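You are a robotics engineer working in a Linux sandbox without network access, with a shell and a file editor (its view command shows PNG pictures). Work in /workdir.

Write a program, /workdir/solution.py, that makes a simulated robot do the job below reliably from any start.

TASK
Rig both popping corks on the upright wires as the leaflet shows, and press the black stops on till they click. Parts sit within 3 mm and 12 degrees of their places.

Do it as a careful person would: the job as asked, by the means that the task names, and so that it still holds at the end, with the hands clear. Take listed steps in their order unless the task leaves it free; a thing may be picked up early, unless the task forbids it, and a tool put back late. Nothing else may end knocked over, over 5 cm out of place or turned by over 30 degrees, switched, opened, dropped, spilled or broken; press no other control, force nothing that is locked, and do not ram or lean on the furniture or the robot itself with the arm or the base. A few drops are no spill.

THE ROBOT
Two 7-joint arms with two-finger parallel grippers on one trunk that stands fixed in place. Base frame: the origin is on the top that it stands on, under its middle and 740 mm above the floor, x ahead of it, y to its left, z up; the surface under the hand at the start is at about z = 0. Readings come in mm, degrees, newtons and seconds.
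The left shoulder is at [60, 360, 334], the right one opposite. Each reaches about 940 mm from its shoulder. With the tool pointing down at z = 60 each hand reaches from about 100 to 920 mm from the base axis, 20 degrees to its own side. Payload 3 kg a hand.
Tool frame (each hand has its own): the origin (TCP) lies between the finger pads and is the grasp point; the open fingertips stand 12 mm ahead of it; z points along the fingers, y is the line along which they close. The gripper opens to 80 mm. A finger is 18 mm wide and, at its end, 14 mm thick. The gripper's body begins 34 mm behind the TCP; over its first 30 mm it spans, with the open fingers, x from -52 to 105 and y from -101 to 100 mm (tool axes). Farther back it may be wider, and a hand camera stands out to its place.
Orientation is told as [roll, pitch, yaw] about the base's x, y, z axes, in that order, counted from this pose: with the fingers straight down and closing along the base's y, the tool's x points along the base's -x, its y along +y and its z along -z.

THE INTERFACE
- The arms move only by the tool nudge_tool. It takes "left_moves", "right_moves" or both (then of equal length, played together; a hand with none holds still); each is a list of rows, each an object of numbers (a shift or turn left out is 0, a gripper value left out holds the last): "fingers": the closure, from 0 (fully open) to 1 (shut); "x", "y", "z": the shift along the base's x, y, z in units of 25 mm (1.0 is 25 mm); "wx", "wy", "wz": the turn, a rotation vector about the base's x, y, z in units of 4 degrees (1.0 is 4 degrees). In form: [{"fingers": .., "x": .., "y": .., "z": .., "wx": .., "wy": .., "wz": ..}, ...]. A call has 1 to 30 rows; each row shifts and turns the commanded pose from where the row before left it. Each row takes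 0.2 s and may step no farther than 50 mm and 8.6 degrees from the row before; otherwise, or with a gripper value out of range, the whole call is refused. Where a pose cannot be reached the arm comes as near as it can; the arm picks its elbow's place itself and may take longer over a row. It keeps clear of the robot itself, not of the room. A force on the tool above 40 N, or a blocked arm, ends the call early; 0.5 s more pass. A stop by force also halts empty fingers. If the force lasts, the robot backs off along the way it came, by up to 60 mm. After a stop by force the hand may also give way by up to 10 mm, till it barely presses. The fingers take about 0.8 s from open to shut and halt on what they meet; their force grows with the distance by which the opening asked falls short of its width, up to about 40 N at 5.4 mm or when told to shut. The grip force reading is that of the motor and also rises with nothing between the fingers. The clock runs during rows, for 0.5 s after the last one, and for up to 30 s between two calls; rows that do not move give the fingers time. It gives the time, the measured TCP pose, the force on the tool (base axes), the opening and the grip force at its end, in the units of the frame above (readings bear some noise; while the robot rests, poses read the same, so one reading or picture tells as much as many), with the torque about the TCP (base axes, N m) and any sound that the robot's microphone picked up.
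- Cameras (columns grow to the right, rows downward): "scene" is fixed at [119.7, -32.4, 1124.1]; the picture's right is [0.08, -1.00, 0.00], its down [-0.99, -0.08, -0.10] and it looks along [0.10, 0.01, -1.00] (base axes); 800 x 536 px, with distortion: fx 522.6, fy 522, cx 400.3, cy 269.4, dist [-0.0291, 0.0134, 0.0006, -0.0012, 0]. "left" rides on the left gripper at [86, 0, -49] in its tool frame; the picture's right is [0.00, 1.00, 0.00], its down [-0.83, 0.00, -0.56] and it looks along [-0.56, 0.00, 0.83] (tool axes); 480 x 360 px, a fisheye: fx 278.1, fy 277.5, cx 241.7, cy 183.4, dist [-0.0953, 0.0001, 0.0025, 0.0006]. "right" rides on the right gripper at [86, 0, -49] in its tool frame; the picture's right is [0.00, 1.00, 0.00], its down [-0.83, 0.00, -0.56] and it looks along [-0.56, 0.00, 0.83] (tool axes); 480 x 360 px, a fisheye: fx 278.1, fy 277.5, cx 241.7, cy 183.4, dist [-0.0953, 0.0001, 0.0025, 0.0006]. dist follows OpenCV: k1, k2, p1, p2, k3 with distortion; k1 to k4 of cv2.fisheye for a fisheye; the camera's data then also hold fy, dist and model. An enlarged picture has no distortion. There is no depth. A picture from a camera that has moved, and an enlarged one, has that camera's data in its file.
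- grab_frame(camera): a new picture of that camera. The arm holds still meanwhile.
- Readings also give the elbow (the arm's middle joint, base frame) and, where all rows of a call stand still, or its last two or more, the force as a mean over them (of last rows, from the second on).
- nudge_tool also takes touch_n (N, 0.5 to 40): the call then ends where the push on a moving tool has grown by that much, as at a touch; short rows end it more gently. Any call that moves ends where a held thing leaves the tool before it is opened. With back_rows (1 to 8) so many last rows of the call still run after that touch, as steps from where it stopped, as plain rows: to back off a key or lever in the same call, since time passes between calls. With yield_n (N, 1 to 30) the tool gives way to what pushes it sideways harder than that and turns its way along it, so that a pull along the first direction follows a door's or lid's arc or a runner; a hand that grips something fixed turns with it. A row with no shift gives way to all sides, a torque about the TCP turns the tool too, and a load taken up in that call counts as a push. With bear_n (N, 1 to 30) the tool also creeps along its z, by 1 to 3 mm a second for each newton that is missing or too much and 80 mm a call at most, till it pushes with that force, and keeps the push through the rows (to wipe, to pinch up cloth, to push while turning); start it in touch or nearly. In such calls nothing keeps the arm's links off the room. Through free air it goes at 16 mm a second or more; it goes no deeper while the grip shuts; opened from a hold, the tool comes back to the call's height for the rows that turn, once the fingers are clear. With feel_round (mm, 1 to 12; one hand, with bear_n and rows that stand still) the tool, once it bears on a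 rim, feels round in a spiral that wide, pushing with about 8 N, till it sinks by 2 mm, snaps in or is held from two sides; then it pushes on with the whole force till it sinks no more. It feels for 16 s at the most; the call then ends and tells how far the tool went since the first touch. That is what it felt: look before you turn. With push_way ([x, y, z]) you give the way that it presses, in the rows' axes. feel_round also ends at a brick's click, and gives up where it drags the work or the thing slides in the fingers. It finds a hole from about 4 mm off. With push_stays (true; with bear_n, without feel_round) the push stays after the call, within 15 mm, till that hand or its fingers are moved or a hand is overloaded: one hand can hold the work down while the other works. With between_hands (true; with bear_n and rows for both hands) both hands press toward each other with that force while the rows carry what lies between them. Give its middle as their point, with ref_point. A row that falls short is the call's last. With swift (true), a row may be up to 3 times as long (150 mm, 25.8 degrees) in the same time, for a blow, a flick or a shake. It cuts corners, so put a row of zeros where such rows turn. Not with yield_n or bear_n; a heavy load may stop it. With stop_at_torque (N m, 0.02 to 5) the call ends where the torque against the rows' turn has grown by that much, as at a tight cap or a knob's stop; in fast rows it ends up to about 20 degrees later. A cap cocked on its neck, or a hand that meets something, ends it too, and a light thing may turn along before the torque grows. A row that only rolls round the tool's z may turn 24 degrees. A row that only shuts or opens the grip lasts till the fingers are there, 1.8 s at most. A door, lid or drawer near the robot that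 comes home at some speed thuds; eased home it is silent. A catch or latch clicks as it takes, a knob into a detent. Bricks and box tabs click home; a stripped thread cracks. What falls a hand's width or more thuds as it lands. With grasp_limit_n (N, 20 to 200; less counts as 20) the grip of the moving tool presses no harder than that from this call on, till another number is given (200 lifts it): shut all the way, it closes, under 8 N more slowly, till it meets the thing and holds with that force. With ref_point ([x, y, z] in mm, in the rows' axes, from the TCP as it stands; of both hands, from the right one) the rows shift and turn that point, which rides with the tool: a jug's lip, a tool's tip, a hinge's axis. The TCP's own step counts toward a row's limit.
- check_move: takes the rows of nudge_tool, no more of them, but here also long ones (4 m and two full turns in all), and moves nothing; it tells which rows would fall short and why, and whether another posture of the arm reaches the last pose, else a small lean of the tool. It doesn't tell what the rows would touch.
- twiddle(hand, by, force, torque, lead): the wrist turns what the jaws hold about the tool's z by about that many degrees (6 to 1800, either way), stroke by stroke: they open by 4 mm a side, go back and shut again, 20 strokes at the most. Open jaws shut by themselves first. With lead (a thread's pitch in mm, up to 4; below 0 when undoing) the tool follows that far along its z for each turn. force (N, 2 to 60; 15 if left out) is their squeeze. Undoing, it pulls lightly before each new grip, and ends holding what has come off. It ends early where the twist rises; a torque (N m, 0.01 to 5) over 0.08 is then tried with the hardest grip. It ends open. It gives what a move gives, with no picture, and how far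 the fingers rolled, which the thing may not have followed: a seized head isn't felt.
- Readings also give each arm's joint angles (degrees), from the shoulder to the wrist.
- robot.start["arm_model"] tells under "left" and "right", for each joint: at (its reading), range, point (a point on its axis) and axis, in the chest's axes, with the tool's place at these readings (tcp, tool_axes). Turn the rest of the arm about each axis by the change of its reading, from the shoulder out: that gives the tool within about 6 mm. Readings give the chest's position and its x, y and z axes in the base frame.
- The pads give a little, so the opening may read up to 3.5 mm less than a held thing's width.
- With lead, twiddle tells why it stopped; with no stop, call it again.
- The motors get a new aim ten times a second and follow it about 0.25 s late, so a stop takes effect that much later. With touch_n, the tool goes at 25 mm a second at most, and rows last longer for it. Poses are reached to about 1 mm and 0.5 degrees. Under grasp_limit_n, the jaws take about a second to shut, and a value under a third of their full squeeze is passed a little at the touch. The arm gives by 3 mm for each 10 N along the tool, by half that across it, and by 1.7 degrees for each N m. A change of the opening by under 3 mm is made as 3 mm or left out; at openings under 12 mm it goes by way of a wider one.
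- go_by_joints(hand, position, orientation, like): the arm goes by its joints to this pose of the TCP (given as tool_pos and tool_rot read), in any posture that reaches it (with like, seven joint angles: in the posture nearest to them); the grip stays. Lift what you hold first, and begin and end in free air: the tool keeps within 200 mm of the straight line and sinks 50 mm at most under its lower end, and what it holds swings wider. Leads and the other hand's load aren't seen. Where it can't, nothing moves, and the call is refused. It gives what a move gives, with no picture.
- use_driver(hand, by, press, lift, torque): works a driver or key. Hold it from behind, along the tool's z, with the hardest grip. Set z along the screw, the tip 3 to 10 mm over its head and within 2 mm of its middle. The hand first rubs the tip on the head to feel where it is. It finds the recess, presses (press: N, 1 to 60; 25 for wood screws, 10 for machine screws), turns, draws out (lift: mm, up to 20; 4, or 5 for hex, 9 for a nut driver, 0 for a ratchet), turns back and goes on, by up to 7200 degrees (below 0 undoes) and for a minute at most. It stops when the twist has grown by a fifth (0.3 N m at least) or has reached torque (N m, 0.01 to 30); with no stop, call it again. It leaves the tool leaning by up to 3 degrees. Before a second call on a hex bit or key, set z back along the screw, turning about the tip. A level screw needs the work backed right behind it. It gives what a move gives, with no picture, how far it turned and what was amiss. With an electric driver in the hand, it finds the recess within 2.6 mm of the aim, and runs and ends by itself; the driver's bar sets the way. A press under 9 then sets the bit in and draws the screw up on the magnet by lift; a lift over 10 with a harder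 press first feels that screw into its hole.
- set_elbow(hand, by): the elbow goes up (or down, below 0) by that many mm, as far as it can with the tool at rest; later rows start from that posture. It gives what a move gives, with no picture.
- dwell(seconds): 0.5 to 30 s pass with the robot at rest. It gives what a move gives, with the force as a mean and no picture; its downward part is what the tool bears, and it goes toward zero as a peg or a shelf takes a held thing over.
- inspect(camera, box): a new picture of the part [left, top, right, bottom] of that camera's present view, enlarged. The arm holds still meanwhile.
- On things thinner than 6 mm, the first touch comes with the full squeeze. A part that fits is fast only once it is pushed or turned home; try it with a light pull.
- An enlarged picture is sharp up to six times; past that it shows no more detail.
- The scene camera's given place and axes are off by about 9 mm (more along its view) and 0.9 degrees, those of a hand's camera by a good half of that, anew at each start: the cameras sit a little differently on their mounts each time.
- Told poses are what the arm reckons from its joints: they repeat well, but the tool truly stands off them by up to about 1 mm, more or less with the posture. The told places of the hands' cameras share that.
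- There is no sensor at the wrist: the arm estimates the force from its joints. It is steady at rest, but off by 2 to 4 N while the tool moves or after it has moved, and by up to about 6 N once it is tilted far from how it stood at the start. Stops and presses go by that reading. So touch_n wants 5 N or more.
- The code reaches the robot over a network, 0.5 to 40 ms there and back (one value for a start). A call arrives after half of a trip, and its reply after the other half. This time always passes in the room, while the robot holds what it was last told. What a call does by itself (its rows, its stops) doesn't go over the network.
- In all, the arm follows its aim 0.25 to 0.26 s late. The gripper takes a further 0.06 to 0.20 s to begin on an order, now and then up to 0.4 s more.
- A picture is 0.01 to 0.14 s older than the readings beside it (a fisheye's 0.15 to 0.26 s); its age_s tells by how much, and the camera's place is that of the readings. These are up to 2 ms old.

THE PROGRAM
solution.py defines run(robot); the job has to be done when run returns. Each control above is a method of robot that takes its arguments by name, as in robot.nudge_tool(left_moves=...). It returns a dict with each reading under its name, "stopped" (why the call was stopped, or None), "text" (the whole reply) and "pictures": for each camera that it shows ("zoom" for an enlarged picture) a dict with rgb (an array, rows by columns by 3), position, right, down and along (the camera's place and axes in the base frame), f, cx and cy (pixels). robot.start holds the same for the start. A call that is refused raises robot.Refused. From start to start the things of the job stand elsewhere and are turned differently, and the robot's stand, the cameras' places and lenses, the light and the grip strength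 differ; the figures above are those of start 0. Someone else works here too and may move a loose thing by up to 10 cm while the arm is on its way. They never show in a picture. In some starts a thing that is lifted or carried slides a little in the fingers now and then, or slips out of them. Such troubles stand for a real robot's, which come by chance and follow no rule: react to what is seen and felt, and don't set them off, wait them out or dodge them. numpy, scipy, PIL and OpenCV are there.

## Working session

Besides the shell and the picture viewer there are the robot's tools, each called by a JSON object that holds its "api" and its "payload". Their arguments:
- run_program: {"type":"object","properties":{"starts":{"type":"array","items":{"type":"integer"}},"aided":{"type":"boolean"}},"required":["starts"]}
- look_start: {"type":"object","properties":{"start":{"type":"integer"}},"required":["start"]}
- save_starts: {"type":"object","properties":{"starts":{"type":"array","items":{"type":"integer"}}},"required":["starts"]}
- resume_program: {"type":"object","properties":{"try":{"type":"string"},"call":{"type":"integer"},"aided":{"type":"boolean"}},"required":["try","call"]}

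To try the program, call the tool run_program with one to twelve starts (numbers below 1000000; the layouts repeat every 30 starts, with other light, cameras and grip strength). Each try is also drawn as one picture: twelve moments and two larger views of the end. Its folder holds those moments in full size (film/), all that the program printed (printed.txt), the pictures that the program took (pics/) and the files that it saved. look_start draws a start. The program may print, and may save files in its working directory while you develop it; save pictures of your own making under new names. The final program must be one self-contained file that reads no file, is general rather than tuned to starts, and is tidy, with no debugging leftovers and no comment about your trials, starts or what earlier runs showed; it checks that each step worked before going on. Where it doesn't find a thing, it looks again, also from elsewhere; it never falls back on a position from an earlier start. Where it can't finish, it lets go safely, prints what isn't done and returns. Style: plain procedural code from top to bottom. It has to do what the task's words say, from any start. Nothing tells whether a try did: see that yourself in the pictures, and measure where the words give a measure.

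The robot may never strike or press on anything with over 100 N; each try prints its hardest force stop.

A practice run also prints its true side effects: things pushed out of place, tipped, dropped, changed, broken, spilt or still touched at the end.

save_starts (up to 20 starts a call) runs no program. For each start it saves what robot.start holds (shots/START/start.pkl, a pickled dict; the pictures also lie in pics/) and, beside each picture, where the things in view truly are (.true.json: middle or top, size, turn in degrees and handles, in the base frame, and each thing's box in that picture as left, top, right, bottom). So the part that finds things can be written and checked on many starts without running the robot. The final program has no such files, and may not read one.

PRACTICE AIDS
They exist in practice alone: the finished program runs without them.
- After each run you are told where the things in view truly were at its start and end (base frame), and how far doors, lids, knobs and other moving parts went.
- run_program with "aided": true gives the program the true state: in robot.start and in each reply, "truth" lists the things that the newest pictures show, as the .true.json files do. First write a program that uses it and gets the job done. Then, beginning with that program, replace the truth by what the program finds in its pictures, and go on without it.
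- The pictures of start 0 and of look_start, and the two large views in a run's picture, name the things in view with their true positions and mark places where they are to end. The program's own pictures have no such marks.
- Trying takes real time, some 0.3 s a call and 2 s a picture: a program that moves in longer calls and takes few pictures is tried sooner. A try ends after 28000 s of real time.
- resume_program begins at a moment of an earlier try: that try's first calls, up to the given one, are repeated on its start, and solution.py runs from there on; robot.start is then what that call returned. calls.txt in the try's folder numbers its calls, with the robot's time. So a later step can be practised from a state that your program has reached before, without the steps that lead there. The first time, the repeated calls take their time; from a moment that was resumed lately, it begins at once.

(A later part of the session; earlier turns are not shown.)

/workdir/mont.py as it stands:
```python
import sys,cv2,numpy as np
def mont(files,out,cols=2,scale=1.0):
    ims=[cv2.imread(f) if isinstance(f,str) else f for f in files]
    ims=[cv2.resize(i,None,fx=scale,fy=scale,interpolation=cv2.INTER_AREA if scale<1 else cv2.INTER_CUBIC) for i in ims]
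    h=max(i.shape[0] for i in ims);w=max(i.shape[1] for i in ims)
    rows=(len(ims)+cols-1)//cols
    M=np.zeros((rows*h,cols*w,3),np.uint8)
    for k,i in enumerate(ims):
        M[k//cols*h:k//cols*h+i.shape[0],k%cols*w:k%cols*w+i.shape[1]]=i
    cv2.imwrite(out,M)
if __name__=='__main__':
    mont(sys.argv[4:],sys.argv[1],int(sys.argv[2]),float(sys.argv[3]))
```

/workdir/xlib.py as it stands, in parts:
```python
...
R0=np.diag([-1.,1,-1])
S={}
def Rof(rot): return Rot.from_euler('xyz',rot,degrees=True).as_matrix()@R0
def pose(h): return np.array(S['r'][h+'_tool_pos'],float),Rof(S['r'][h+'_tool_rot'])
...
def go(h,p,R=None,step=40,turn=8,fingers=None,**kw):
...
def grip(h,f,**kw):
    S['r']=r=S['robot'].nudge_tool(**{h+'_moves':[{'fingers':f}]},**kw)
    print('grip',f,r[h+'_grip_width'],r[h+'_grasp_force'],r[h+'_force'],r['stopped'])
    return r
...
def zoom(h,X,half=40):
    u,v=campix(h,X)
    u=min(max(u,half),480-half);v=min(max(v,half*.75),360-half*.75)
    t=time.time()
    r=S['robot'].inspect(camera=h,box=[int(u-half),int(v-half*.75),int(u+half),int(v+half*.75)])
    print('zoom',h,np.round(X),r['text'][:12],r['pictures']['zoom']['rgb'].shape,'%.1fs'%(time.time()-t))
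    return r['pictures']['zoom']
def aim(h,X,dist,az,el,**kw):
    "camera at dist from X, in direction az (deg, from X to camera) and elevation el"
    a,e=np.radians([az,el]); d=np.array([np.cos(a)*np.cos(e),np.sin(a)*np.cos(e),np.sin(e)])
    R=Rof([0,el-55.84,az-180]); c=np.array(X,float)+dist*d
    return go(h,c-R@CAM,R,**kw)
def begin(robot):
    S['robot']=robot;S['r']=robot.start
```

View /workdir/v/a.png

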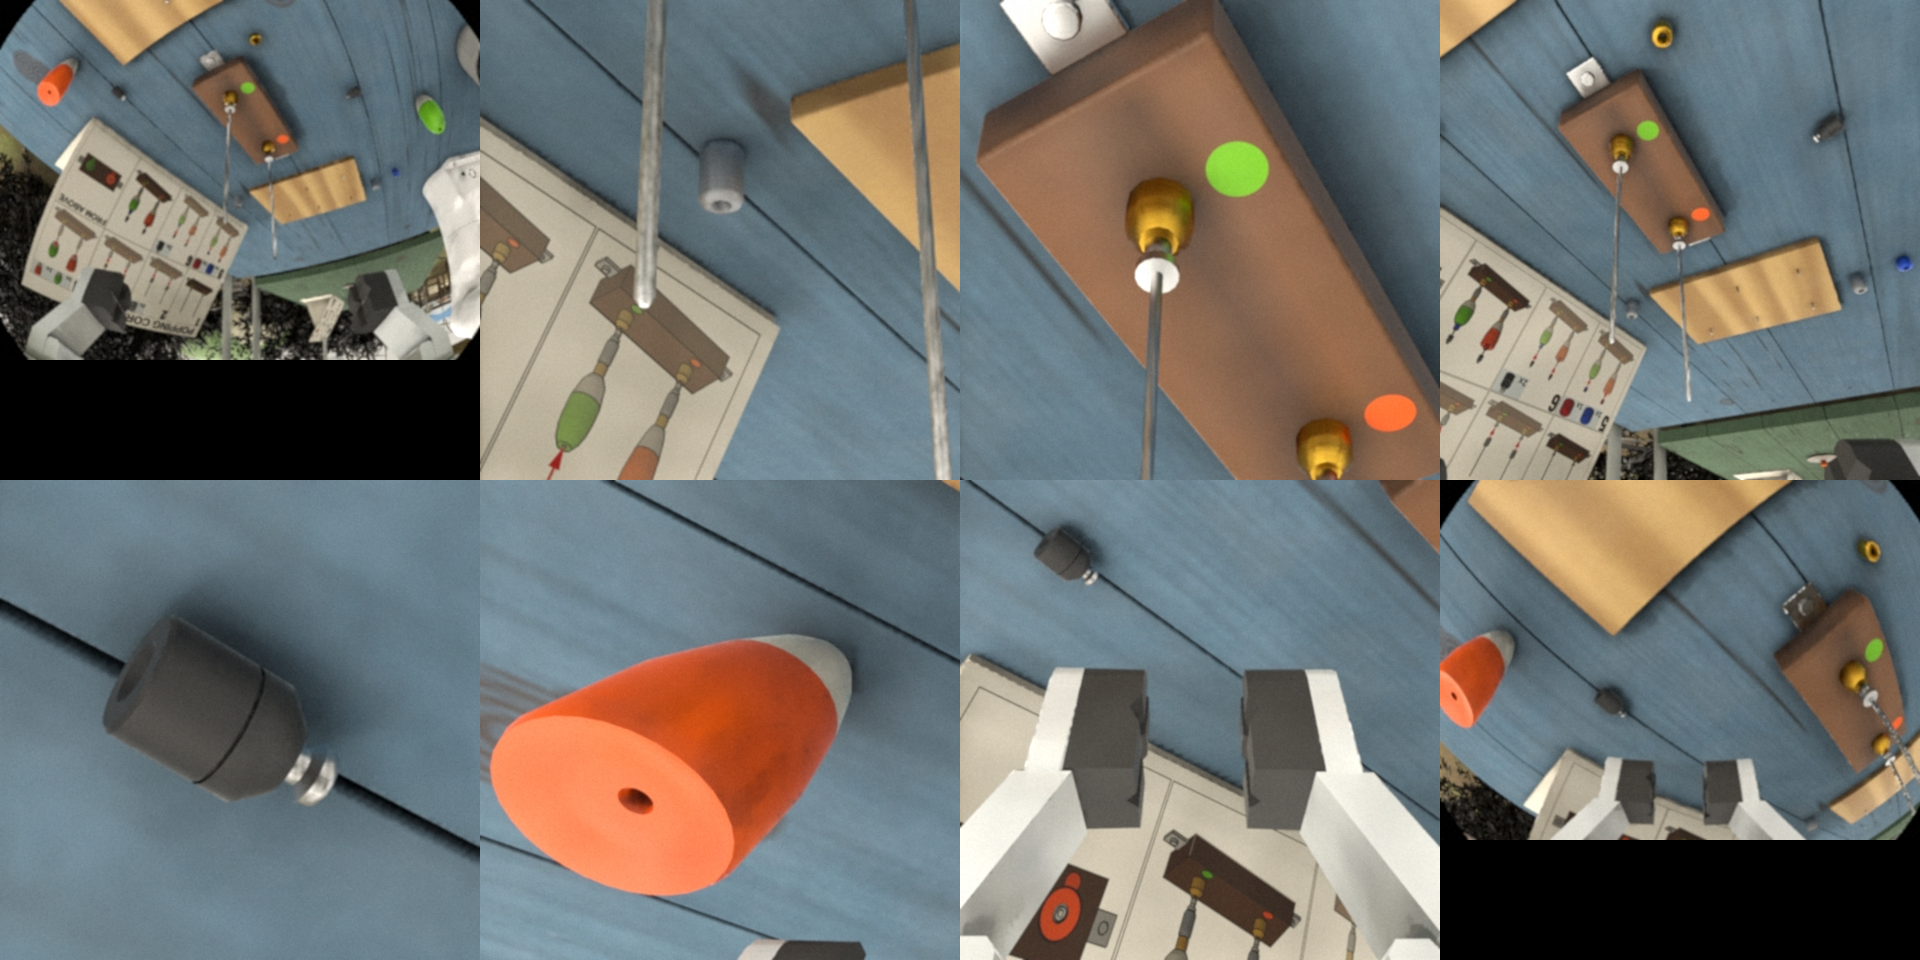

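```bash
cd /workdir; sed -i '1a import builtins\nLOG=open("log.txt","w")\ndef print(*a): builtins.print(*a,file=LOG,flush=True)' xlib.py; cat > x1.py <<'E'
def run(robot):
    begin(robot)
    go('right',[400,-300,380])
    P=np.array([420,60,380.])
    go('left',P,R0,fingers=0.5)
    aim('right',P+[0,0,60],420,-90,5)
    zoom('right',P+[0,0,80],130)
    zoom('right',P+[0,0,20],50)
    go('left',P,Rof([0,0,-90]))
    zoom('right',P+[0,0,80],130)
    zoom('right',P+[0,0,20],50)
    go('left',P,Rof([0,0,-45]),fingers=0)
    zoom('right',P+[0,0,20],50)
    zoom('right',P+[0,0,80],130)
    go('left',P+[0,-60,30],Rof([0,-90,-90]),fingers=0.5)
    zoom('right',P+[0,-60,30],130)
    zoom('right',P+[0,-60,30],40)
    print(S['r']['text'])
    r=robot.grab_frame(camera='scene')
E
cat xlib.py x1.py > solution.py
```

```text
(no output)
```

{"api": "run_program", "payload": {"starts": [10], "aided": true}}

```text
start 10: the program ran to its end; ended at 14 s after 15 calls; force stops 0; side effects: none; picture: runs/006_start10/film.png
truly, at the start (base frame, mm): egg weight middle [392.0, -12.0, 11.0], turned 36.0 degrees; brass bead middle [239.0, 16.0, 7.0], turned 51.0 degrees; orange popping cork middle [405.0, -188.0, 33.0], turned -176.0 degrees; red bead middle [424.0, -296.0, 7.0], turned -136.0 degrees; brass bead middle [495.0, 170.0, 7.0], turned -117.0 degrees; green popping cork middle [361.0, 92.0, 33.0], turned -177.0 degrees; line stop middle [433.0, -83.0, 7.0], turned 157.0 degrees; line stop middle [213.0, -35.0, 7.0], turned 36.0 degrees; cork leaflet middle [572.0, -84.0, 133.0], turned -91.0 degrees; bead peg board middle [280.0, -245.0, 9.0], turned -90.0 degrees
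truly, at the end (base frame, mm): egg weight middle [392.0, -12.0, 11.0], turned 36.0 degrees; brass bead middle [239.0, 16.0, 7.0], turned 51.0 degrees; orange popping cork middle [405.0, -188.0, 33.0], turned -176.0 degrees; red bead middle [424.0, -296.0, 7.0], turned -136.0 degrees; egg weight middle [73.0, 104.0, 11.0], turned -175.0 degrees; brass bead middle [495.0, 170.0, 7.0], turned -117.0 degrees; green popping cork middle [361.0, 92.0, 33.0], turned -177.0 degrees; line stop middle [433.0, -83.0, 7.0], turned 157.0 degrees; line stop middle [213.0, -35.0, 7.0], turned 36.0 degrees; cork leaflet middle [572.0, -84.0, 133.0], turned -91.0 degrees
```

```bash
cd /workdir/runs/006_start10/; ls . pics | tr '\n' ' '; grep -v '^left\|^right' log.txt; cd pics; python3 /workdir/mont.py /workdir/v/a.png 4 1 *zoom.png
```

```text
.: calls.txt film film.png log.txt pics printed.txt solution.py  pics: 000_left.json 000_left.png 000_right.json 000_right.png 000_scene.json 000_scene.png 005_zoom.json 005_zoom.png 006_zoom.json 006_zoom.png 008_zoom.json 008_zoom.png 009_zoom.json 009_zoom.png 011_zoom.json 011_zoom.png 012_zoom.json 012_zoom.png 015_zoom.json 015_zoom.png 016_zoom.json 016_zoom.png 017_scene.json 017_scene.png go right [ 400 -300  380] err [-0.8 -0.2  0.1] [-0.1 -0.1 -0.1] F [-0.4, -1.5, 0.5] w 80.0 None [] 1.2s
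go left [420.  60. 380.] err [-1.2  0.6 -0.7] [ 0.1 -0.2  0. ] F [0.1, 1.6, 1.1] w 40.0 None [] 1.1s
go right [ 420.  -266.1  512.3] err [ 0.2 -0.1  0.3] [-0.1 -0.  -0. ] F [-3.1, -0.3, 0.6] w 80.0 None [] 2.1s
zoom right [420.  60. 460.] 1.53 times;  (480, 480, 3) 1.6s
zoom right [420.  60. 400.] 4.62 times;  (480, 480, 3) 1.0s
go left [420.  60. 380.] err [ 0.  -0.8  1.4] [ 0.1  0.1 -0.1] F [-1.0, -0.8, -1.3] w 40.0 None [] 2.0s
zoom right [420.  60. 460.] 1.53 times;  (480, 480, 3) 0.8s
zoom right [420.  60. 400.] 4.62 times;  (480, 480, 3) 0.7s
go left [420.  60. 380.] err [ 0.4 -0.3  0.3] [-0.   0.1  0.5] F [-1.2, -0.9, 0.9] w 80.0 None [] 1.0s
zoom right [420.  60. 400.] 4.62 times;  (480, 480, 3) 0.9s
zoom right [420.  60. 460.] 1.53 times;  (480, 480, 3) 1.3s
go left [420.   0. 410.] err [-0.6  0.1 -0.2] [ 0.1 -0.4  0.2] F [-5.2, 0.0, -2.0] w 40.0 None [] 2.3s
zoom right [420.   0. 410.] 1.49 times;  (480, 480, 3) 1.5s
zoom right [420.   0. 410.] 5.84 times;  (480, 480, 3) 0.8s
clock: 14.3
chest position: [0.0, 0.1, 334.2]
chest axes: [[1.0, 0.0, 0.0], [0.0, 1.0, 0.0], [0.0, 0.0, 1.0]]
```

View /workdir/v/a.png

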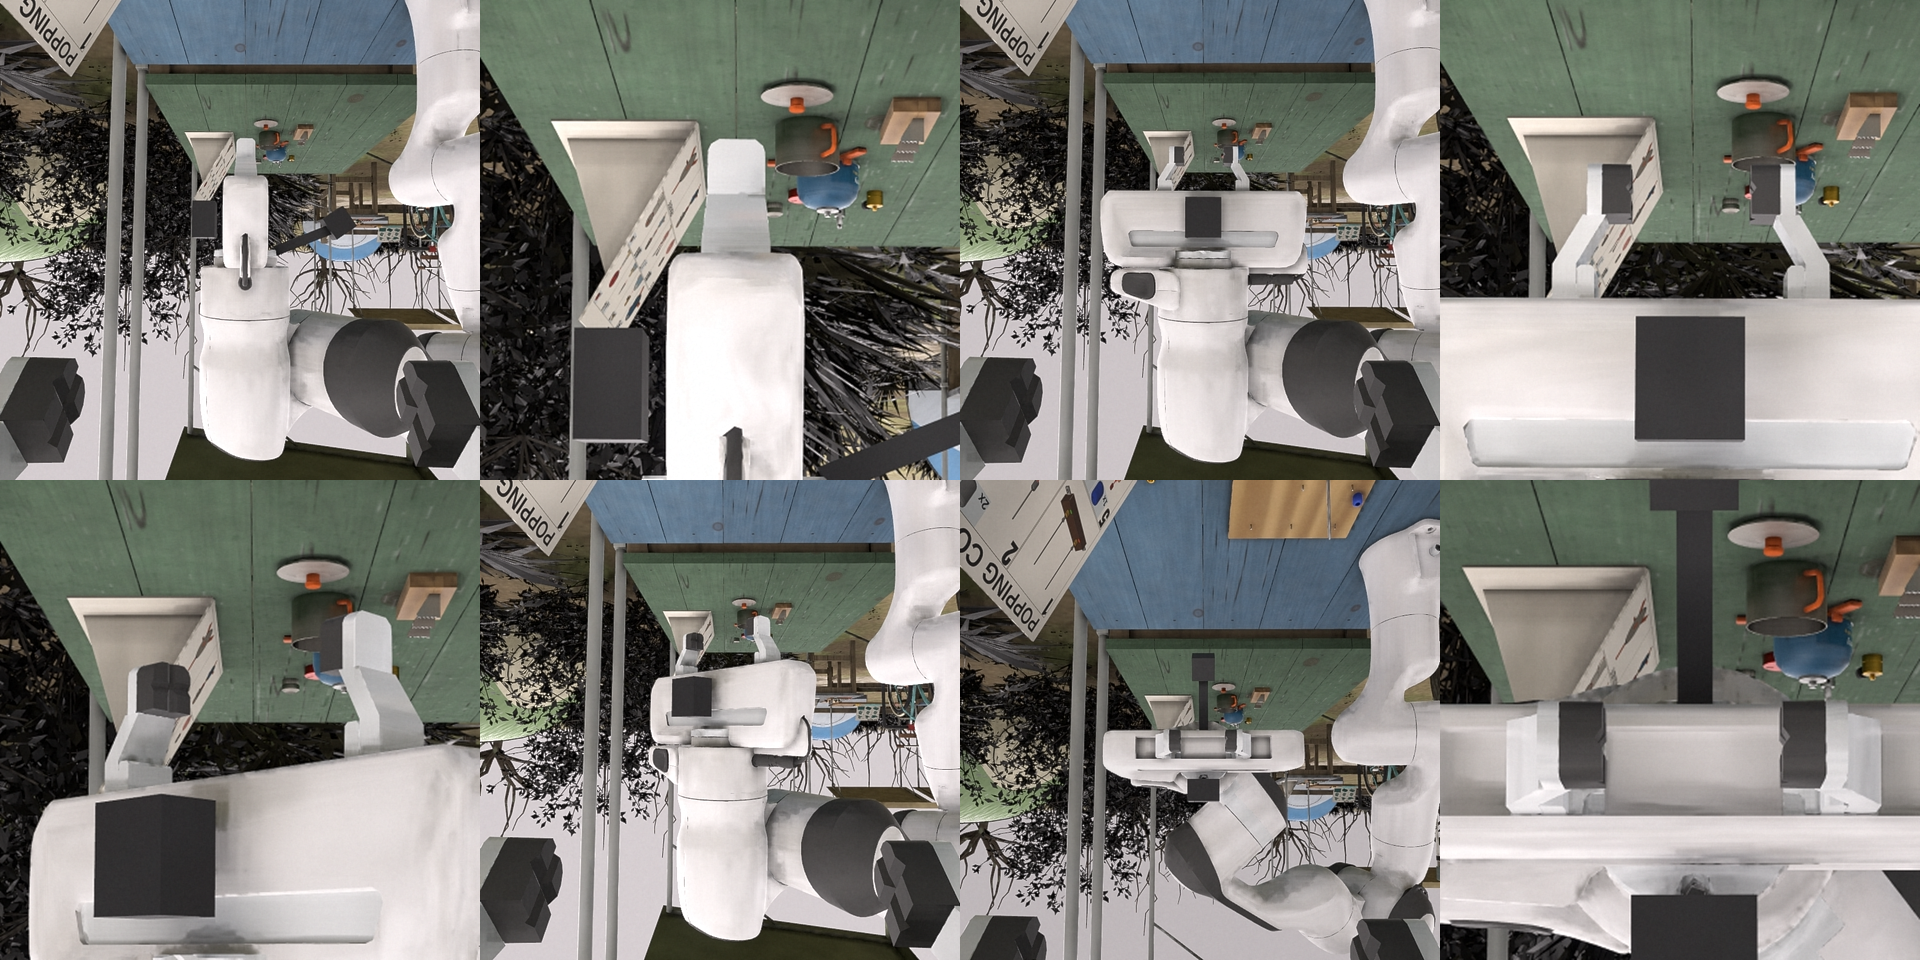

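```bash
cd /workdir; cat > dv.py <<'E'
import json,cv2,numpy as np
from scipy.spatial.transform import Rotation as Rot
from mont import mont
R0=np.diag([-1.,1,-1])
def Rof(rot): return Rot.from_euler('xyz',rot,degrees=True).as_matrix()@R0
def load(f):
    c=json.load(open(f[:-4]+'.json')); c={k:np.array(v) if isinstance(v,list) else v for k,v in c.items()}
    c['bgr']=cv2.imread(f); c['rgb']=np.ascontiguousarray(c['bgr'][...,::-1]); return c
def proj(c,X):
    d=np.atleast_2d(X)-c['position']; x,y,z=d@c['right'],d@c['down'],d@c['along']
    return np.c_[c['cx']+c['f']*x/z,c['cy']+c['f']*y/z]
def rect(c,O,A,B,ra,rb,s,grid):
    a=np.arange(ra[0],ra[1],1/s);b=np.arange(rb[0],rb[1],1/s)
    aa,bb=np.meshgrid(a,b);X=O+aa[...,None]*A+bb[...,None]*B
    uv=proj(c,X.reshape(-1,3)).reshape(*aa.shape,2).astype(np.float32)
    im=cv2.remap(c['bgr'],uv[...,0],uv[...,1],cv2.INTER_CUBIC); o=im.copy()
    for g in range(int(np.ceil(ra[0]/grid))*grid,ra[1],grid):
        x=int((g-ra[0])*s);cv2.line(o,(x,0),(x,9999),(0,0,255) if g==0 else(0,255,255),1)
        cv2.putText(im,str(g),(x+1,10),0,.35,(255,0,255));cv2.putText(o,str(g),(x+1,10),0,.35,(255,0,255))
    for g in range(int(np.ceil(rb[0]/grid))*grid,rb[1],grid):
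        y=int((g-rb[0])*s);cv2.line(o,(0,y),(9999,y),(0,0,255) if g==0 else(0,255,255),1)
        cv2.putText(im,str(g),(0,y-1),0,.35,(255,0,255));cv2.putText(o,str(g),(0,y-1),0,.35,(255,0,255))
    return cv2.addWeighted(im,.6,o,.4,0)
E
python3 -c "
from dv import *
P=np.array([420,60,380.]);d='runs/006_start10/pics/'
a=rect(load(d+'005_zoom.png'),P,R0[:,0],R0[:,2],(-80,200),(-300,30),2.2,20)
R=Rof([0,0,-90])
b=rect(load(d+'008_zoom.png'),P,R[:,1],R[:,2],(-140,140),(-300,30),2.2,20)
c=rect(load(d+'009_zoom.png'),P,R[:,1],R[:,2],(-55,5),(-50,20),10,5)
mont([a,b,c],'v/a.png',3)
"
```

```text
(no output)
```

View /workdir/v/a.png

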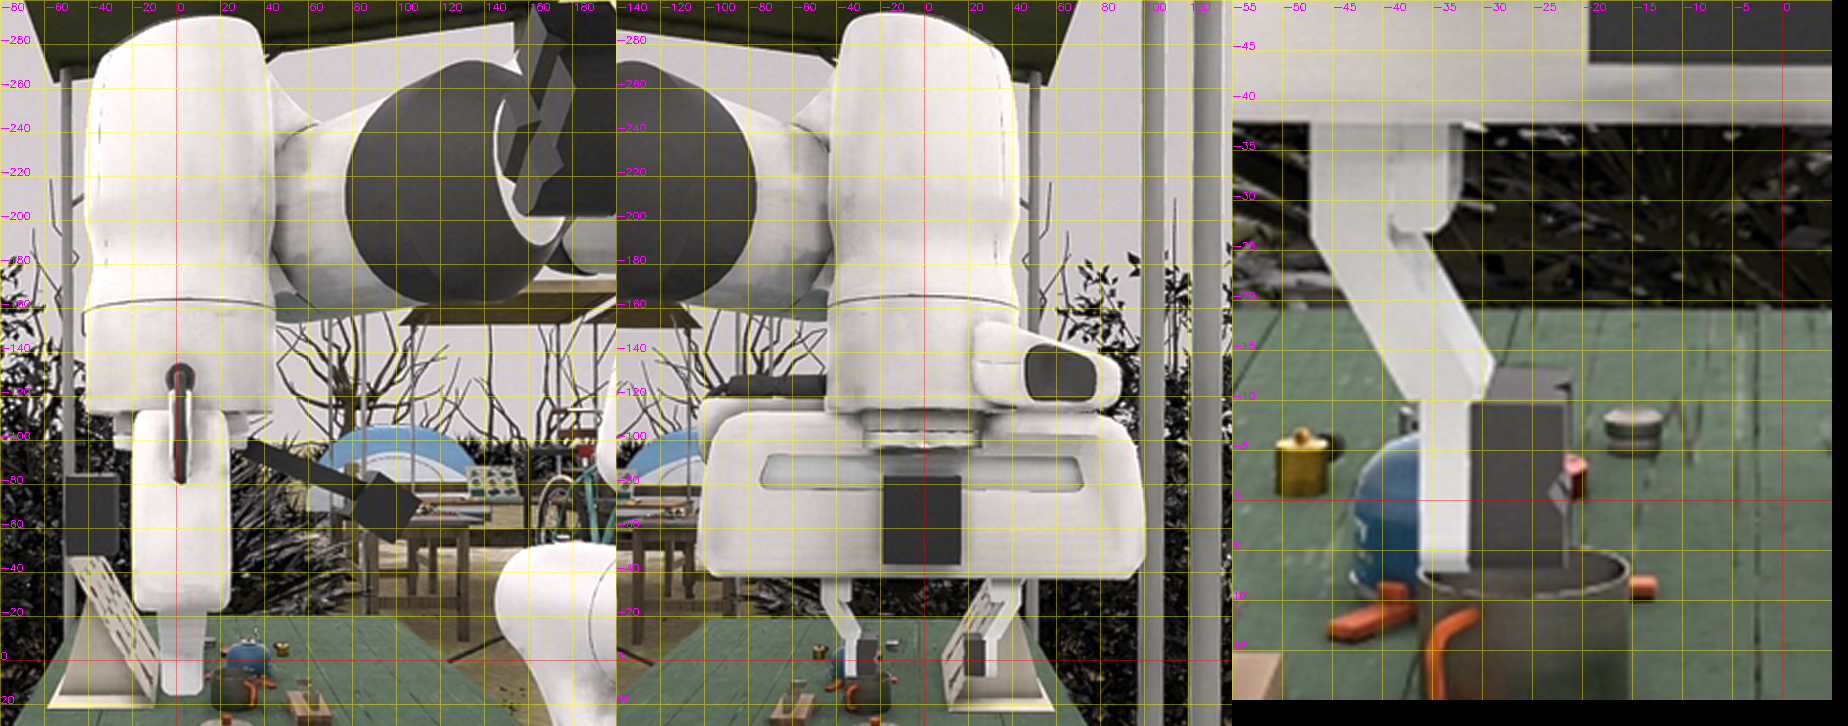

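```bash
cd /workdir; python3 - <<'E'
import re
s=open('xlib.py').read()
s=s.replace("    return r['pictures']['zoom']\n","    keep(h,r['pictures']['zoom'],X)\n    return r['pictures']['zoom']\n")
s+='''
DATA=[]
def keep(h,pic,X=None):
    DATA.append(dict(hand=h,pic=pic,X=X,r={k:v for k,v in S['r'].items() if k not in('pictures','text')}))
    pickle.dump(DATA,open('data.pkl','wb'))
'''
open('xlib.py','w').write(s)
E
cat > x1.py <<'E'
def run(robot):
    begin(robot)
    go('left',[400,400,350])
    go('right',[400,-200,350])
    for az,el,d in [(180,80,300),(180,50,330),(-135,45,330),(-90,45,330),(-45,50,330),(0,65,330),(135,50,330),(-120,28,400)]:
        aim('right',[380,-10,60],d,az,el)
        r=robot.nudge_tool(right_moves=[{}]);S['r']=r
        zoom('right',[365,-10,28],75)
        zoom('right',[385,-60,190],35)
        zoom('right',[385,40,190],35)
    zoom('right',[385,-60,45],35)
    go('right',[300,-150,300],R0)
    go('right',[250,-150,100],R0)
    for f in [0,.4,.8,1]:
        grip('right',f)
        S['r']=robot.nudge_tool(right_moves=[{}])
        p,R=pose('right')
        zoom('right',p,160 if f<.3 else 120 if f<.5 else 60)
E
cat xlib.py x1.py > solution.py
```

```text
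(no output)
```

{"api": "run_program", "payload": {"starts": [0], "aided": true}}

```text
start 0: the program ran to its end; ended at 34 s after 57 calls; force stops 0; side effects: none; picture: runs/007_start0/film.png
truly, at the start (base frame, mm): egg weight middle [254.0, 246.0, 11.0], turned -106.0 degrees; brass bead middle [362.0, -431.0, 7.0], turned 117.0 degrees; orange popping cork middle [546.0, -227.0, 33.0], turned 45.0 degrees; red bead middle [165.0, -229.0, 7.0], turned 94.0 degrees; egg weight middle [514.0, 166.0, 11.0], turned 99.0 degrees; brass bead middle [330.0, -109.0, 7.0], turned -175.0 degrees; green popping cork middle [137.0, 75.0, 33.0], turned 79.0 degrees; blue bead middle [205.0, 235.0, 7.0], turned 49.0 degrees; line stop middle [249.0, 18.0, 7.0], turned 19.0 degrees; line stop middle [520.0, -141.0, 7.0], turned 87.0 degrees; cork peg board middle [380.0, 225.0, 9.0], turned -90.0 degrees; cork leaflet middle [669.0, 81.0, 133.0], turned -85.0 degrees; bead peg board middle [380.0, -245.0, 9.0], turned -90.0 degrees
truly, at the end (base frame, mm): egg weight middle [254.0, 246.0, 11.0], turned -106.0 degrees; brass bead middle [362.0, -431.0, 7.0], turned 117.0 degrees; orange popping cork middle [546.0, -227.0, 33.0], turned 45.0 degrees; red bead middle [165.0, -229.0, 7.0], turned 94.0 degrees; egg weight middle [514.0, 166.0, 11.0], turned 99.0 degrees; brass bead middle [330.0, -109.0, 7.0], turned -175.0 degrees; green popping cork middle [137.0, 75.0, 33.0], turned 79.0 degrees; blue bead middle [205.0, 235.0, 7.0], turned 49.0 degrees; line stop middle [249.0, 18.0, 7.0], turned 19.0 degrees; line stop middle [520.0, -141.0, 7.0], turned 87.0 degrees; cork peg board middle [380.0, 225.0, 9.0], turned -90.0 degrees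; bead peg board middle [380.0, -245.0, 9.0], turned -90.0 degrees; cork leaflet middle [669.0, 81.0, 133.0], turned -85.0 degrees
```

```bash
cd /workdir; grep -v zoom runs/007_start0/log.txt | cut -c1-150; python3 -c "
from dv import *
import pickle
D=pickle.load(open('runs/007_start0/data.pkl','rb'))
ims=[d['pic']['rgb'][...,::-1].copy() for d in D]
mont([ims[i] for i in (3,4,21,22,24,26,27,28)],'v/a.png',4)
for d in D[::3]:
    r=d['r'];R=Rof(r['right_tool_rot']);p=d['pic']
    print(np.round(R.T@(p['position']-r['right_tool_pos']),2),np.round(R.T@p['along'],4),np.round(R.T@p['right'],4),r['right_joint angles'])
print(D[0]['pic']['position'],D[0]['pic']['along'])
"
```

```text
go left [400 400 350] err [-0.6 -0.1  0.3] [-0.1 -0.2 -0. ] F [-0.7, -0.6, -0.3] w 80.0 None [] 0.8s
go right [ 400 -200  350] err [-0.5 -0.1 -0.1] [ 0.  -0.1  0. ] F [1.8, -0.3, 1.1] w 80.0 None [] 1.1s
go right [386.3 -10.  275.5] err [ 0.3 -0.3  0.9] [-0.1 -0.1 -0.2] F [-0.7, 0.3, 0.9] w 80.0 None [] 1.4s
go right [258.4 -10.  272.8] err [0.3 0.2 0.2] [-0.1  0.   0.3] F [1.0, -1.2, 0.5] w 80.0 None [] 0.8s
go right [ 281.2 -108.8  261.4] err [-1.   0.1 -0.8] [0.3 0.2 0.3] F [1.9, -1.1, 1.2] w 80.0 None [] 1.2s
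go right [ 380.  -149.7  261.4] err [ 0.9 -1.1  0. ] [0.4 0.  0.1] F [-1.4, -1.7, 0.6] w 80.0 None [] 1.1s
go right [466.  -96.  272.8] err [-0.8  1.2  0.3] [-0.4 -0.1  0. ] F [1.5, 0.2, 1.3] w 80.0 None [] 1.1s
go right [442.4 -10.  297. ] err [ 0.2 -0.5  0.4] [0.2 0.1 0.3] F [1.7, -2.1, 1.9] w 80.0 None [] 1.0s
go right [294.   76.  272.8] err [ 0.6  0.5 -0.2] [0.3 0.2 0. ] F [0.8, -1.8, -0.6] w 80.0 None [] 2.9s
go right [ 252.9 -230.2  244.6] err [ 37.6 283.3  26.7] [ -2.6  23.6 -95.9] F [1.1, 0.3, 1.2] w 80.0 None [] 0.8s
go right [ 300 -150  300] err [-10.  199.4 -29.3] [ -0.5  -7.3 -37. ] F [2.2, -0.6, 2.5] w 80.0 None [] 0.5s
go right [ 250 -150  100] err [ 36.6 191.4 164.3] [ -0.7  -6.9 -36.6] F [-0.9, 1.0, 2.3] w 80.0 None [] 0.5s
grip 0 80.0 0.1 [-0.9, 1.0, 2.4] None
grip 0.4 48.0 0.1 [-1.1, 0.9, 2.2] None
grip 0.8 16.0 0.1 [-1.0, 1.0, 2.4] None
grip 1 0.0 31.4 [-0.9, 1.0, 2.4] None
[ 86.66  -1.39 -48.76] [-0.5614  0.0016  0.8276] [ 1.4e-03  1.0e+00 -9.0e-04] [25.7, 2.4, 15.5, 122.7, 15.6, 74.1, 34.6]
[ 86.53  -1.51 -49.08] [-0.5608  0.0012  0.828 ] [ 1.5e-03  1.0e+00 -4.0e-04] [33.3, -25.0, 29.0, 151.7, 9.3, 48.2, 53.8]
[ 87.34  -0.42 -49.34] [-0.5623  0.0011  0.8268] [-2.0e-04  1.0e+00 -1.5e-03] [42.9, -40.0, 7.3, 169.4, 6.5, 39.7, -0.5]
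[ 87.47   0.83 -49.43] [-5.625e-01  4.000e-04  8.268e-01] [ 0.e+00  1.e+00 -6.e-04] [50.4, -28.0, -21.4, 158.4, -0.4, 42.0, -58.8]
[ 86.37   1.38 -48.9 ] [-0.5628  0.0012  0.8265] [ 6.e-04  1.e+00 -1.e-03] [61.2, -6.8, -29.2, 134.6, 2.5, 52.6, -104.2]
[ 85.22   1.26 -49.08] [-5.631e-01 -7.000e-04  8.264e-01] [0.0012 1.     0.0017] [66.2, -6.2, -22.0, 132.5, -11.5, 47.1, -128.6]
[ 85.88  -1.5  -48.76] [-5.618e-01  4.000e-04  8.273e-01] [ 5.e-04  1.e+00 -1.e-04] [158.5, -62.3, -78.0, 126.5, -63.6, 87.5, -208.6]
[ 85.67  -1.42 -48.97] [-5.615e-01 -2.000e-04  8.275e-01] [5.000e-04 9.999e-01 6.000e-04] [163.7, -92.8, -68.4, 130.7, -82.8, 113.5, -208.4]
[ 85.67  -1.42 -48.97] [-5.615e-01 -2.000e-04  8.275e-01] [4.e-04 1.e+00 5.e-04] [163.7, -92.8, -68.4, 130.7, -82.8, 113.5, -208.4]
[ 85.71  -1.85 -49.04] [-0.5617  0.0014  0.8273] [ 1.400e-03  9.999e-01 -6.000e-04] [163.6, -98.8, -67.1, 133.1, -85.4, 117.8, -208.6]
[327.4 -11.4 355. ] [ 1.745e-01 -5.000e-04 -9.847e-01]
```

View /workdir/v/a.png

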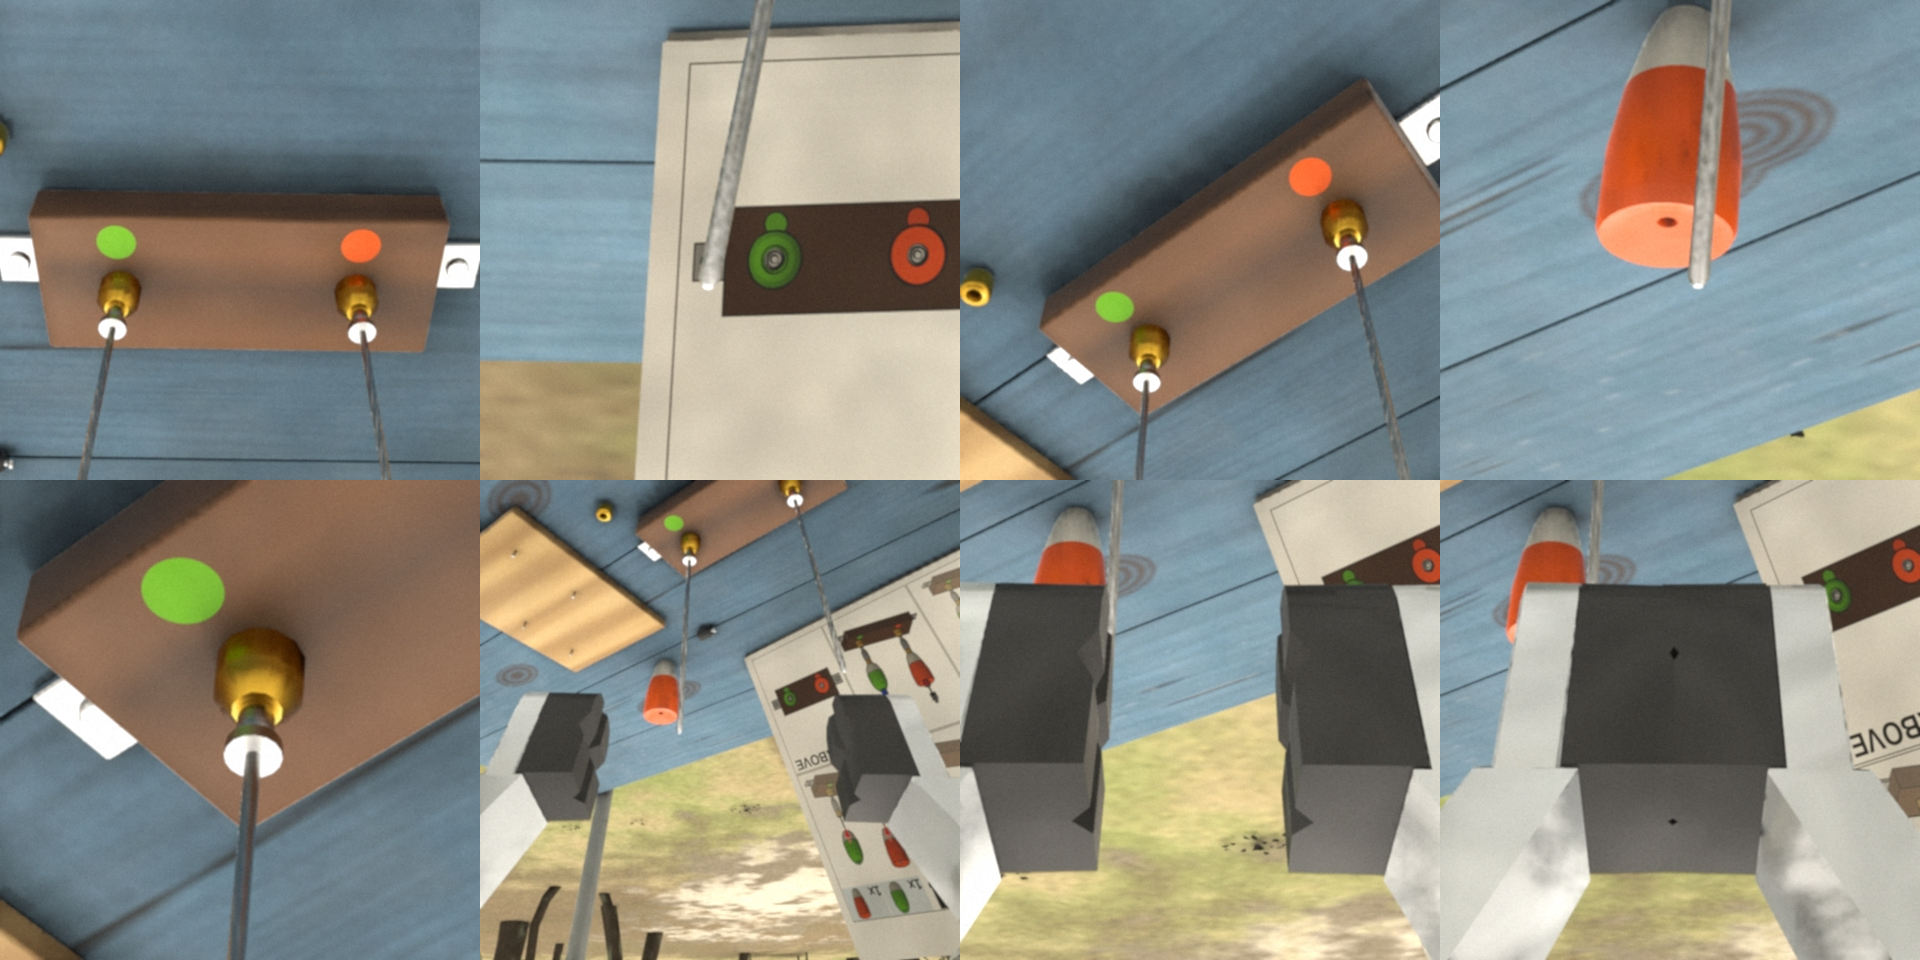

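```bash
cd /workdir; cat > c1.py <<'E'
from dv import *
import pickle
from scipy.optimize import least_squares
D=pickle.load(open('runs/007_start0/data.pkl','rb'))
obs=[]
for d in D[0:24:3]:
    r=d['r'];R=Rof(r['right_tool_rot']);p=d['pic']
    print(np.round(p['position']-r['right_tool_pos']-R@[86,0,-49],2),r['right_tool_pos'],r['right_tool_rot'])
    hsv=cv2.cvtColor(p['rgb'],cv2.COLOR_RGB2HSV).astype(int)
    uv=[]
    for m in [(hsv[...,0]>35)&(hsv[...,0]<60)&(hsv[...,1]>120)&(hsv[...,2]>150),(hsv[...,0]<12)&(hsv[...,1]>160)&(hsv[...,2]>200)]:
        n,l,st,c=cv2.connectedComponentsWithStats(m.astype(np.uint8));k=1+st[1:,4].argmax();uv.append(c[k])
    obs.append((p,np.array(r['right_tool_pos']),R,np.array(uv)))
for mode in 'cam','tool':
    def res(x):
        out=[]
        for p,t,R,uv in obs:
            C=np.c_[p['right'],p['down'],p['along']]
            pos=p['position']
            if mode=='tool':
                pos=t+R@[86,0,-49]; C=R@np.array([[0,1,0],[-.8275,0,-.5615],[-.5615,0,.8275]]).T
            pos=pos+R@x[:3]; C=C@Rot.from_rotvec(x[3:6],degrees=True).as_matrix()
            q=(x[6:].reshape(2,3)-pos)@C
            out.append((q[:,:2]/q[:,2:]*p['f']+[p['cx'],p['cy']]-uv)*q[:,2:]/p['f'])
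        return np.ravel(out)
    s=least_squares(res,np.r_[np.zeros(6),360,-60,28,360,40,28])
    print(mode,np.round(s.x,2),'rms',np.sqrt(np.mean(s.fun**2)),np.linalg.norm(s.x[6:9]-s.x[9:]))
    print(np.round(np.sqrt(np.diag(np.linalg.inv(s.jac.T@s.jac)))*np.sqrt(np.mean(s.fun**2)),2))
E
python3 c1.py
```

```text
[-0.71 -1.39  0.05] [386.6, -10.3, 275.1] [-0.1, 24.1, -0.2]
[-0.53 -1.51  0.03] [259.0, -9.5, 273.2] [-0.1, -5.6, 0.3]
[-0.68 -1.27  0.08] [280.6, -108.4, 261.0] [0.2, -10.8, 44.9]
[-0.84 -1.52  0.14] [380.7, -150.6, 261.4] [0.0, -11.2, 89.9]
[-0.73 -1.23 -0.13] [465.3, -95.0, 273.3] [0.0, -5.5, 134.8]
[-0.78 -1.26 -0.05] [442.7, -10.5, 297.2] [-0.2, 9.0, -179.9]
[-0.96 -1.16 -0.23] [294.7, 76.2, 273.3] [0.0, -5.5, -45.1]
[-0.6  -1.33 -0.03] [290.4, 53.1, 271.3] [1.8, -7.0, -37.7]
cam [-1.0720e+01 -7.0000e-02  1.0040e+01  7.6000e-01  2.5000e-01 -5.6000e-01
  3.6590e+02 -6.0840e+01  2.1800e+01  3.6572e+02  3.8800e+01  2.1810e+01] rms 0.12309949724852222 99.63965537275162
[1.22 0.92 1.71 0.12 0.16 0.19 0.23 0.31 0.31 0.21 0.34 0.32]
tool [-1.2930e+01 -3.3000e-01  1.2500e+01  7.9000e-01  3.2000e-01 -7.6000e-01
  3.6727e+02 -5.9290e+01  2.2380e+01  3.6683e+02  3.9290e+01  2.2210e+01] rms 0.13696125299449433 98.57948221272574
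[1.36 1.02 1.9  0.14 0.18 0.22 0.25 0.35 0.34 0.24 0.38 0.36]
```

```bash
cd /workdir; python3 -c "
from dv import *
import pickle
D=pickle.load(open('runs/007_start0/data.pkl','rb'))
ims=[d['pic']['rgb'][...,::-1].copy() for d in D]
out=[]
for i in (26,27,28):
    im=cv2.resize(ims[i],None,fx=4/3*1.0,fy=4/3*1.0,interpolation=cv2.INTER_CUBIC)
    p=D[i]['pic'];print(i,p['f'],p['cx'],p['cy'],D[i]['r']['right_grip_width'])
# corner refinement by hand-seeded subpixel search
seeds={26:[(550-480,694-480),(523-480,772-480),(542-480,820-480),(884-480,696-480),(912-480,773-480),(893-480,822-480)],27:[(996-960,586-480),(965-960,763-480),(1002-960,870-480),(1392-960,587-480),(1428-960,767-480),(1392-960,873-480)],28:[(1580-1440,586-480),(1562-1440,765-480),(1588-1440,871-480),(1770-1440,587-480),(1786-1440,767-480),(1758-1440,873-480)]}
from scipy.optimize import least_squares
obs=[]
for i,s in seeds.items():
    p=D[i]['pic'];w=D[i]['r']['right_grip_width']
    for k,(u,v) in enumerate(s): obs.append((p,w,k,u,v))
def res(x):
    o=[]
    for p,w,k,u,v in obs:
        P=x[3*(k%3):3*(k%3)+3]+np.array([(1 if k>2 else -1)*(w/2+x[9]),0,0])
        o+=[P[0]/P[2]*p['f']+p['cx']-u,P[1]/P[2]*p['f']+p['cy']-v]
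    return o
s=least_squares(res,[0,30,90,0,40,80,0,50,90,9.5]);print(np.round(s.x,2),np.round(s.fun,1))
C=np.array([[0,1,0],[-.8275,0,-.5615],[-.5615,0,.8275]]).T
P=s.x[:9].reshape(3,3)@C.T; print(np.round(P-(P[0]+P[2])/2,2),'cam',-(P[0]+P[2])/2)
"
```

```text
26 398.5 241.5 65.1 48.0
27 898.7 242.5 -230.3 16.0
28 898.7 242.5 -230.3 0.0
[-0.67 27.53 73.43 -0.52 36.04 62.83 -0.62 50.87 73.49  7.77] [-4.6  0.5 -6.3  1.7  3.8  0.9  6.3 -1.5  7.7  0.7 -2.6 -1.1  5.2  0.6
  4.5  2.2 -0.   1.8 -4.6 -0.4 -7.3 -1.8 -4.2 -1.2 -0.8  0.6  1.9  0.2
 -8.2  0.8 -0.5 -0.4  0.3 -1.8 11.9 -1.2]
[[ 9.68 -0.02  6.53]
 [ 8.58  0.13 -7.02]
 [-9.68  0.02 -6.53]] cam [ 73.6825848    0.64688362 -38.77715977]
```

```bash
cd /workdir; python3 -c "
from dv import *
import pickle
D=pickle.load(open('runs/007_start0/data.pkl','rb'))
ims=[d['pic']['rgb'][...,::-1].copy() for d in D]
seeds={26:[(550-480,694-480),(523-480,772-480),(542-480,820-480),(884-480,696-480),(912-480,773-480),(893-480,822-480)],27:[(996-960,586-480),(965-960,763-480),(1002-960,870-480),(1392-960,587-480),(1428-960,767-480),(1392-960,873-480)]}
from scipy.optimize import least_squares
obs=[]
for i,s in seeds.items():
    p=D[i]['pic'];w=D[i]['r']['right_grip_width']
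    for k,(u,v) in enumerate(s): obs.append((p,w,k,u,v))
def res(x):
    o=[]
    for p,w,k,u,v in obs:
        P=x[3*(k%3):3*(k%3)+3]+np.array([(1 if k>2 else -1)*(w/2+x[9]),0,0])
        o+=[P[0]/P[2]*p['f']+p['cx']-u,P[1]/P[2]*p['f']+p['cy']-v]
    return o
s=least_squares(res,[0,30,90,0,40,80,0,50,90,9.5]);print(np.round(s.x,2),np.round(s.fun,1))
C=np.array([[0,1,0],[-.8275,0,-.5615],[-.5615,0,.8275]]).T
P=s.x[:9].reshape(3,3)@C.T; print(np.round(P-(P[0]+P[2])/2,2),'cam',-(P[0]+P[2])/2)
cv2.imwrite('v/a.png',np.hstack([cv2.resize(ims[25][200:400,0:160],None,fx=3,fy=3,interpolation=cv2.INTER_CUBIC),cv2.resize(ims[26][180:380,0:160],None,fx=3,fy=3,interpolation=cv2.INTER_CUBIC),cv2.resize(ims[27][80:420,0:200],(353,600),interpolation=cv2.INTER_CUBIC)]))
"
```

```text
[-0.76 29.29 78.1  -0.48 38.34 66.91 -0.52 53.37 77.13  9.08] [-1.2  0.5 -1.4  1.4  5.9  0.8  2.4 -1.5  3.6  0.4 -3.3 -1.2  1.2  0.7
  1.6  1.6 -4.5  1.6 -1.8 -0.3 -2.6 -2.4  3.4 -1.4]
[[ 9.69 -0.12  7.16]
 [ 8.49  0.16 -7.18]
 [-9.69  0.12 -7.16]] cam [ 77.78370604   0.6419769  -41.02189594]
```

View /workdir/v/a.png

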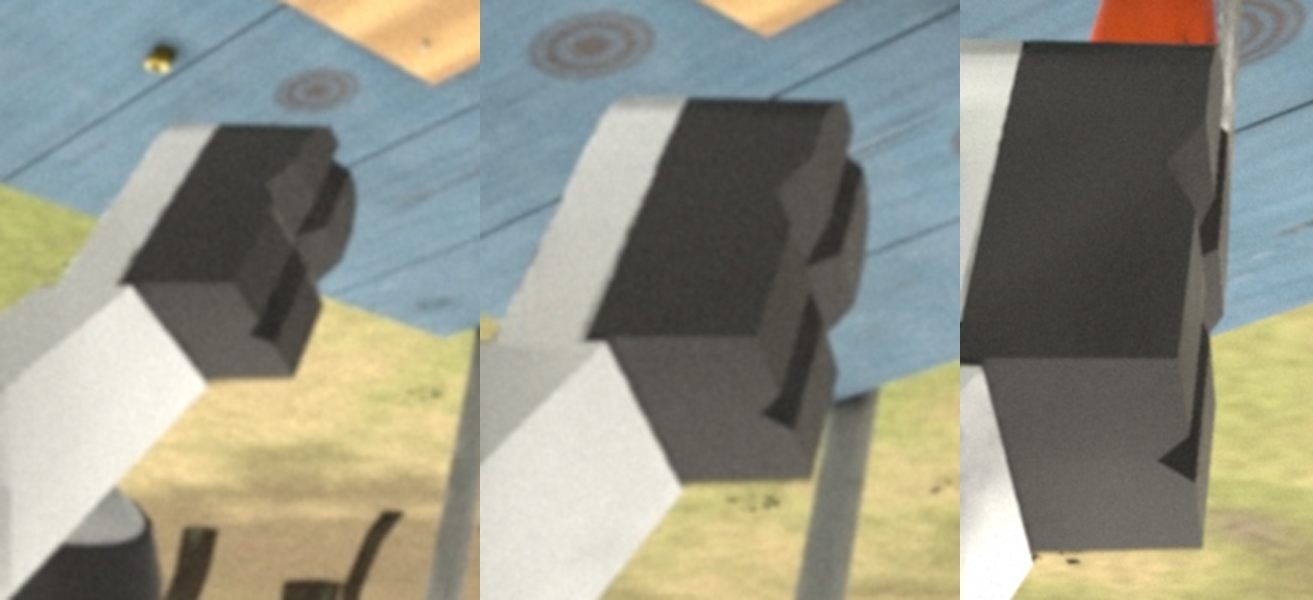

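```bash
cd /workdir; cat >> c1.py <<'E'
mode='cam'
s=least_squares(lambda x:np.r_[res(x),10*(np.linalg.norm(x[6:9]-x[9:])-100),.1*(x[:3]-[-8.2,.6,8])],np.r_[np.zeros(6),360,-60,28,360,40,28]);x=s.x;print(np.round(x,2))
def tri(L):
    A=np.zeros((3,3));b=np.zeros(3);rays=[]
    for i,u,v in L:
        p=D[i]['pic'];R=Rof(D[i]['r']['right_tool_rot'])
        C=np.c_[p['right'],p['down'],p['along']]@Rot.from_rotvec(x[3:6],degrees=True).as_matrix();o=p['position']+R@x[:3]
        d=C@[(u-p['cx'])/p['f'],(v-p['cy'])/p['f'],1];d/=np.linalg.norm(d);M=np.eye(3)-np.outer(d,d);A+=M;b+=M@o;rays.append((M,o))
    X=np.linalg.solve(A,b);print(np.round(X,2),[round(np.linalg.norm(M@(X-o)),2) for M,o in rays]);return X
tri([(3,112,329),(21,186,381)]);tri([(3,362,331),(21,392,257)]);tri([(4,228,288),(22,259,286)])
def fix(i):
    p=dict(D[i]['pic']);R=Rof(D[i]['r']['right_tool_rot'])
    C=np.c_[p['right'],p['down'],p['along']]@Rot.from_rotvec(x[3:6],degrees=True).as_matrix();p['position']=p['position']+R@x[:3]
    p['right'],p['down'],p['along']=C.T;p['bgr']=p['rgb'][...,::-1].copy();return p
a=rect(fix(0),np.array([386,-11,22.]),np.array([0,-1.,0]),np.array([-1.,0,0]),(-110,110),(-50,50),4,10)
p=fix(22);d=p['position']-[386,-61,0];d[2]=0;d/=np.linalg.norm(d)
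b=rect(p,np.array([386,-61,0.]),np.cross(d,[0,0,1]),np.array([0,0,-1.]),(-10,10),(-205,-175),14,5)
c=rect(fix(24),np.array([386,-61,0.]),np.cross(d,[0,0,1]),np.array([0,0,-1.]),(-15,15),(-60,-10),8,5)
cv2.imwrite('v/a.png',np.hstack([a[:400],b[:400],c[:400]]))
E
python3 c1.py | tail -5
```

```text
[-9.8900e+00  2.1000e-01  9.1900e+00  7.2000e-01  2.1000e-01 -5.2000e-01
  3.6579e+02 -6.1000e+01  2.1680e+01  3.6571e+02  3.9000e+01  2.1720e+01]
[388.89 -60.91  49.41] [np.float64(0.34), np.float64(0.34)]
[389.22  39.18  48.68] [np.float64(0.19), np.float64(0.19)]
[389.64 -60.96 191.81] [np.float64(0.08), np.float64(0.08)]
```

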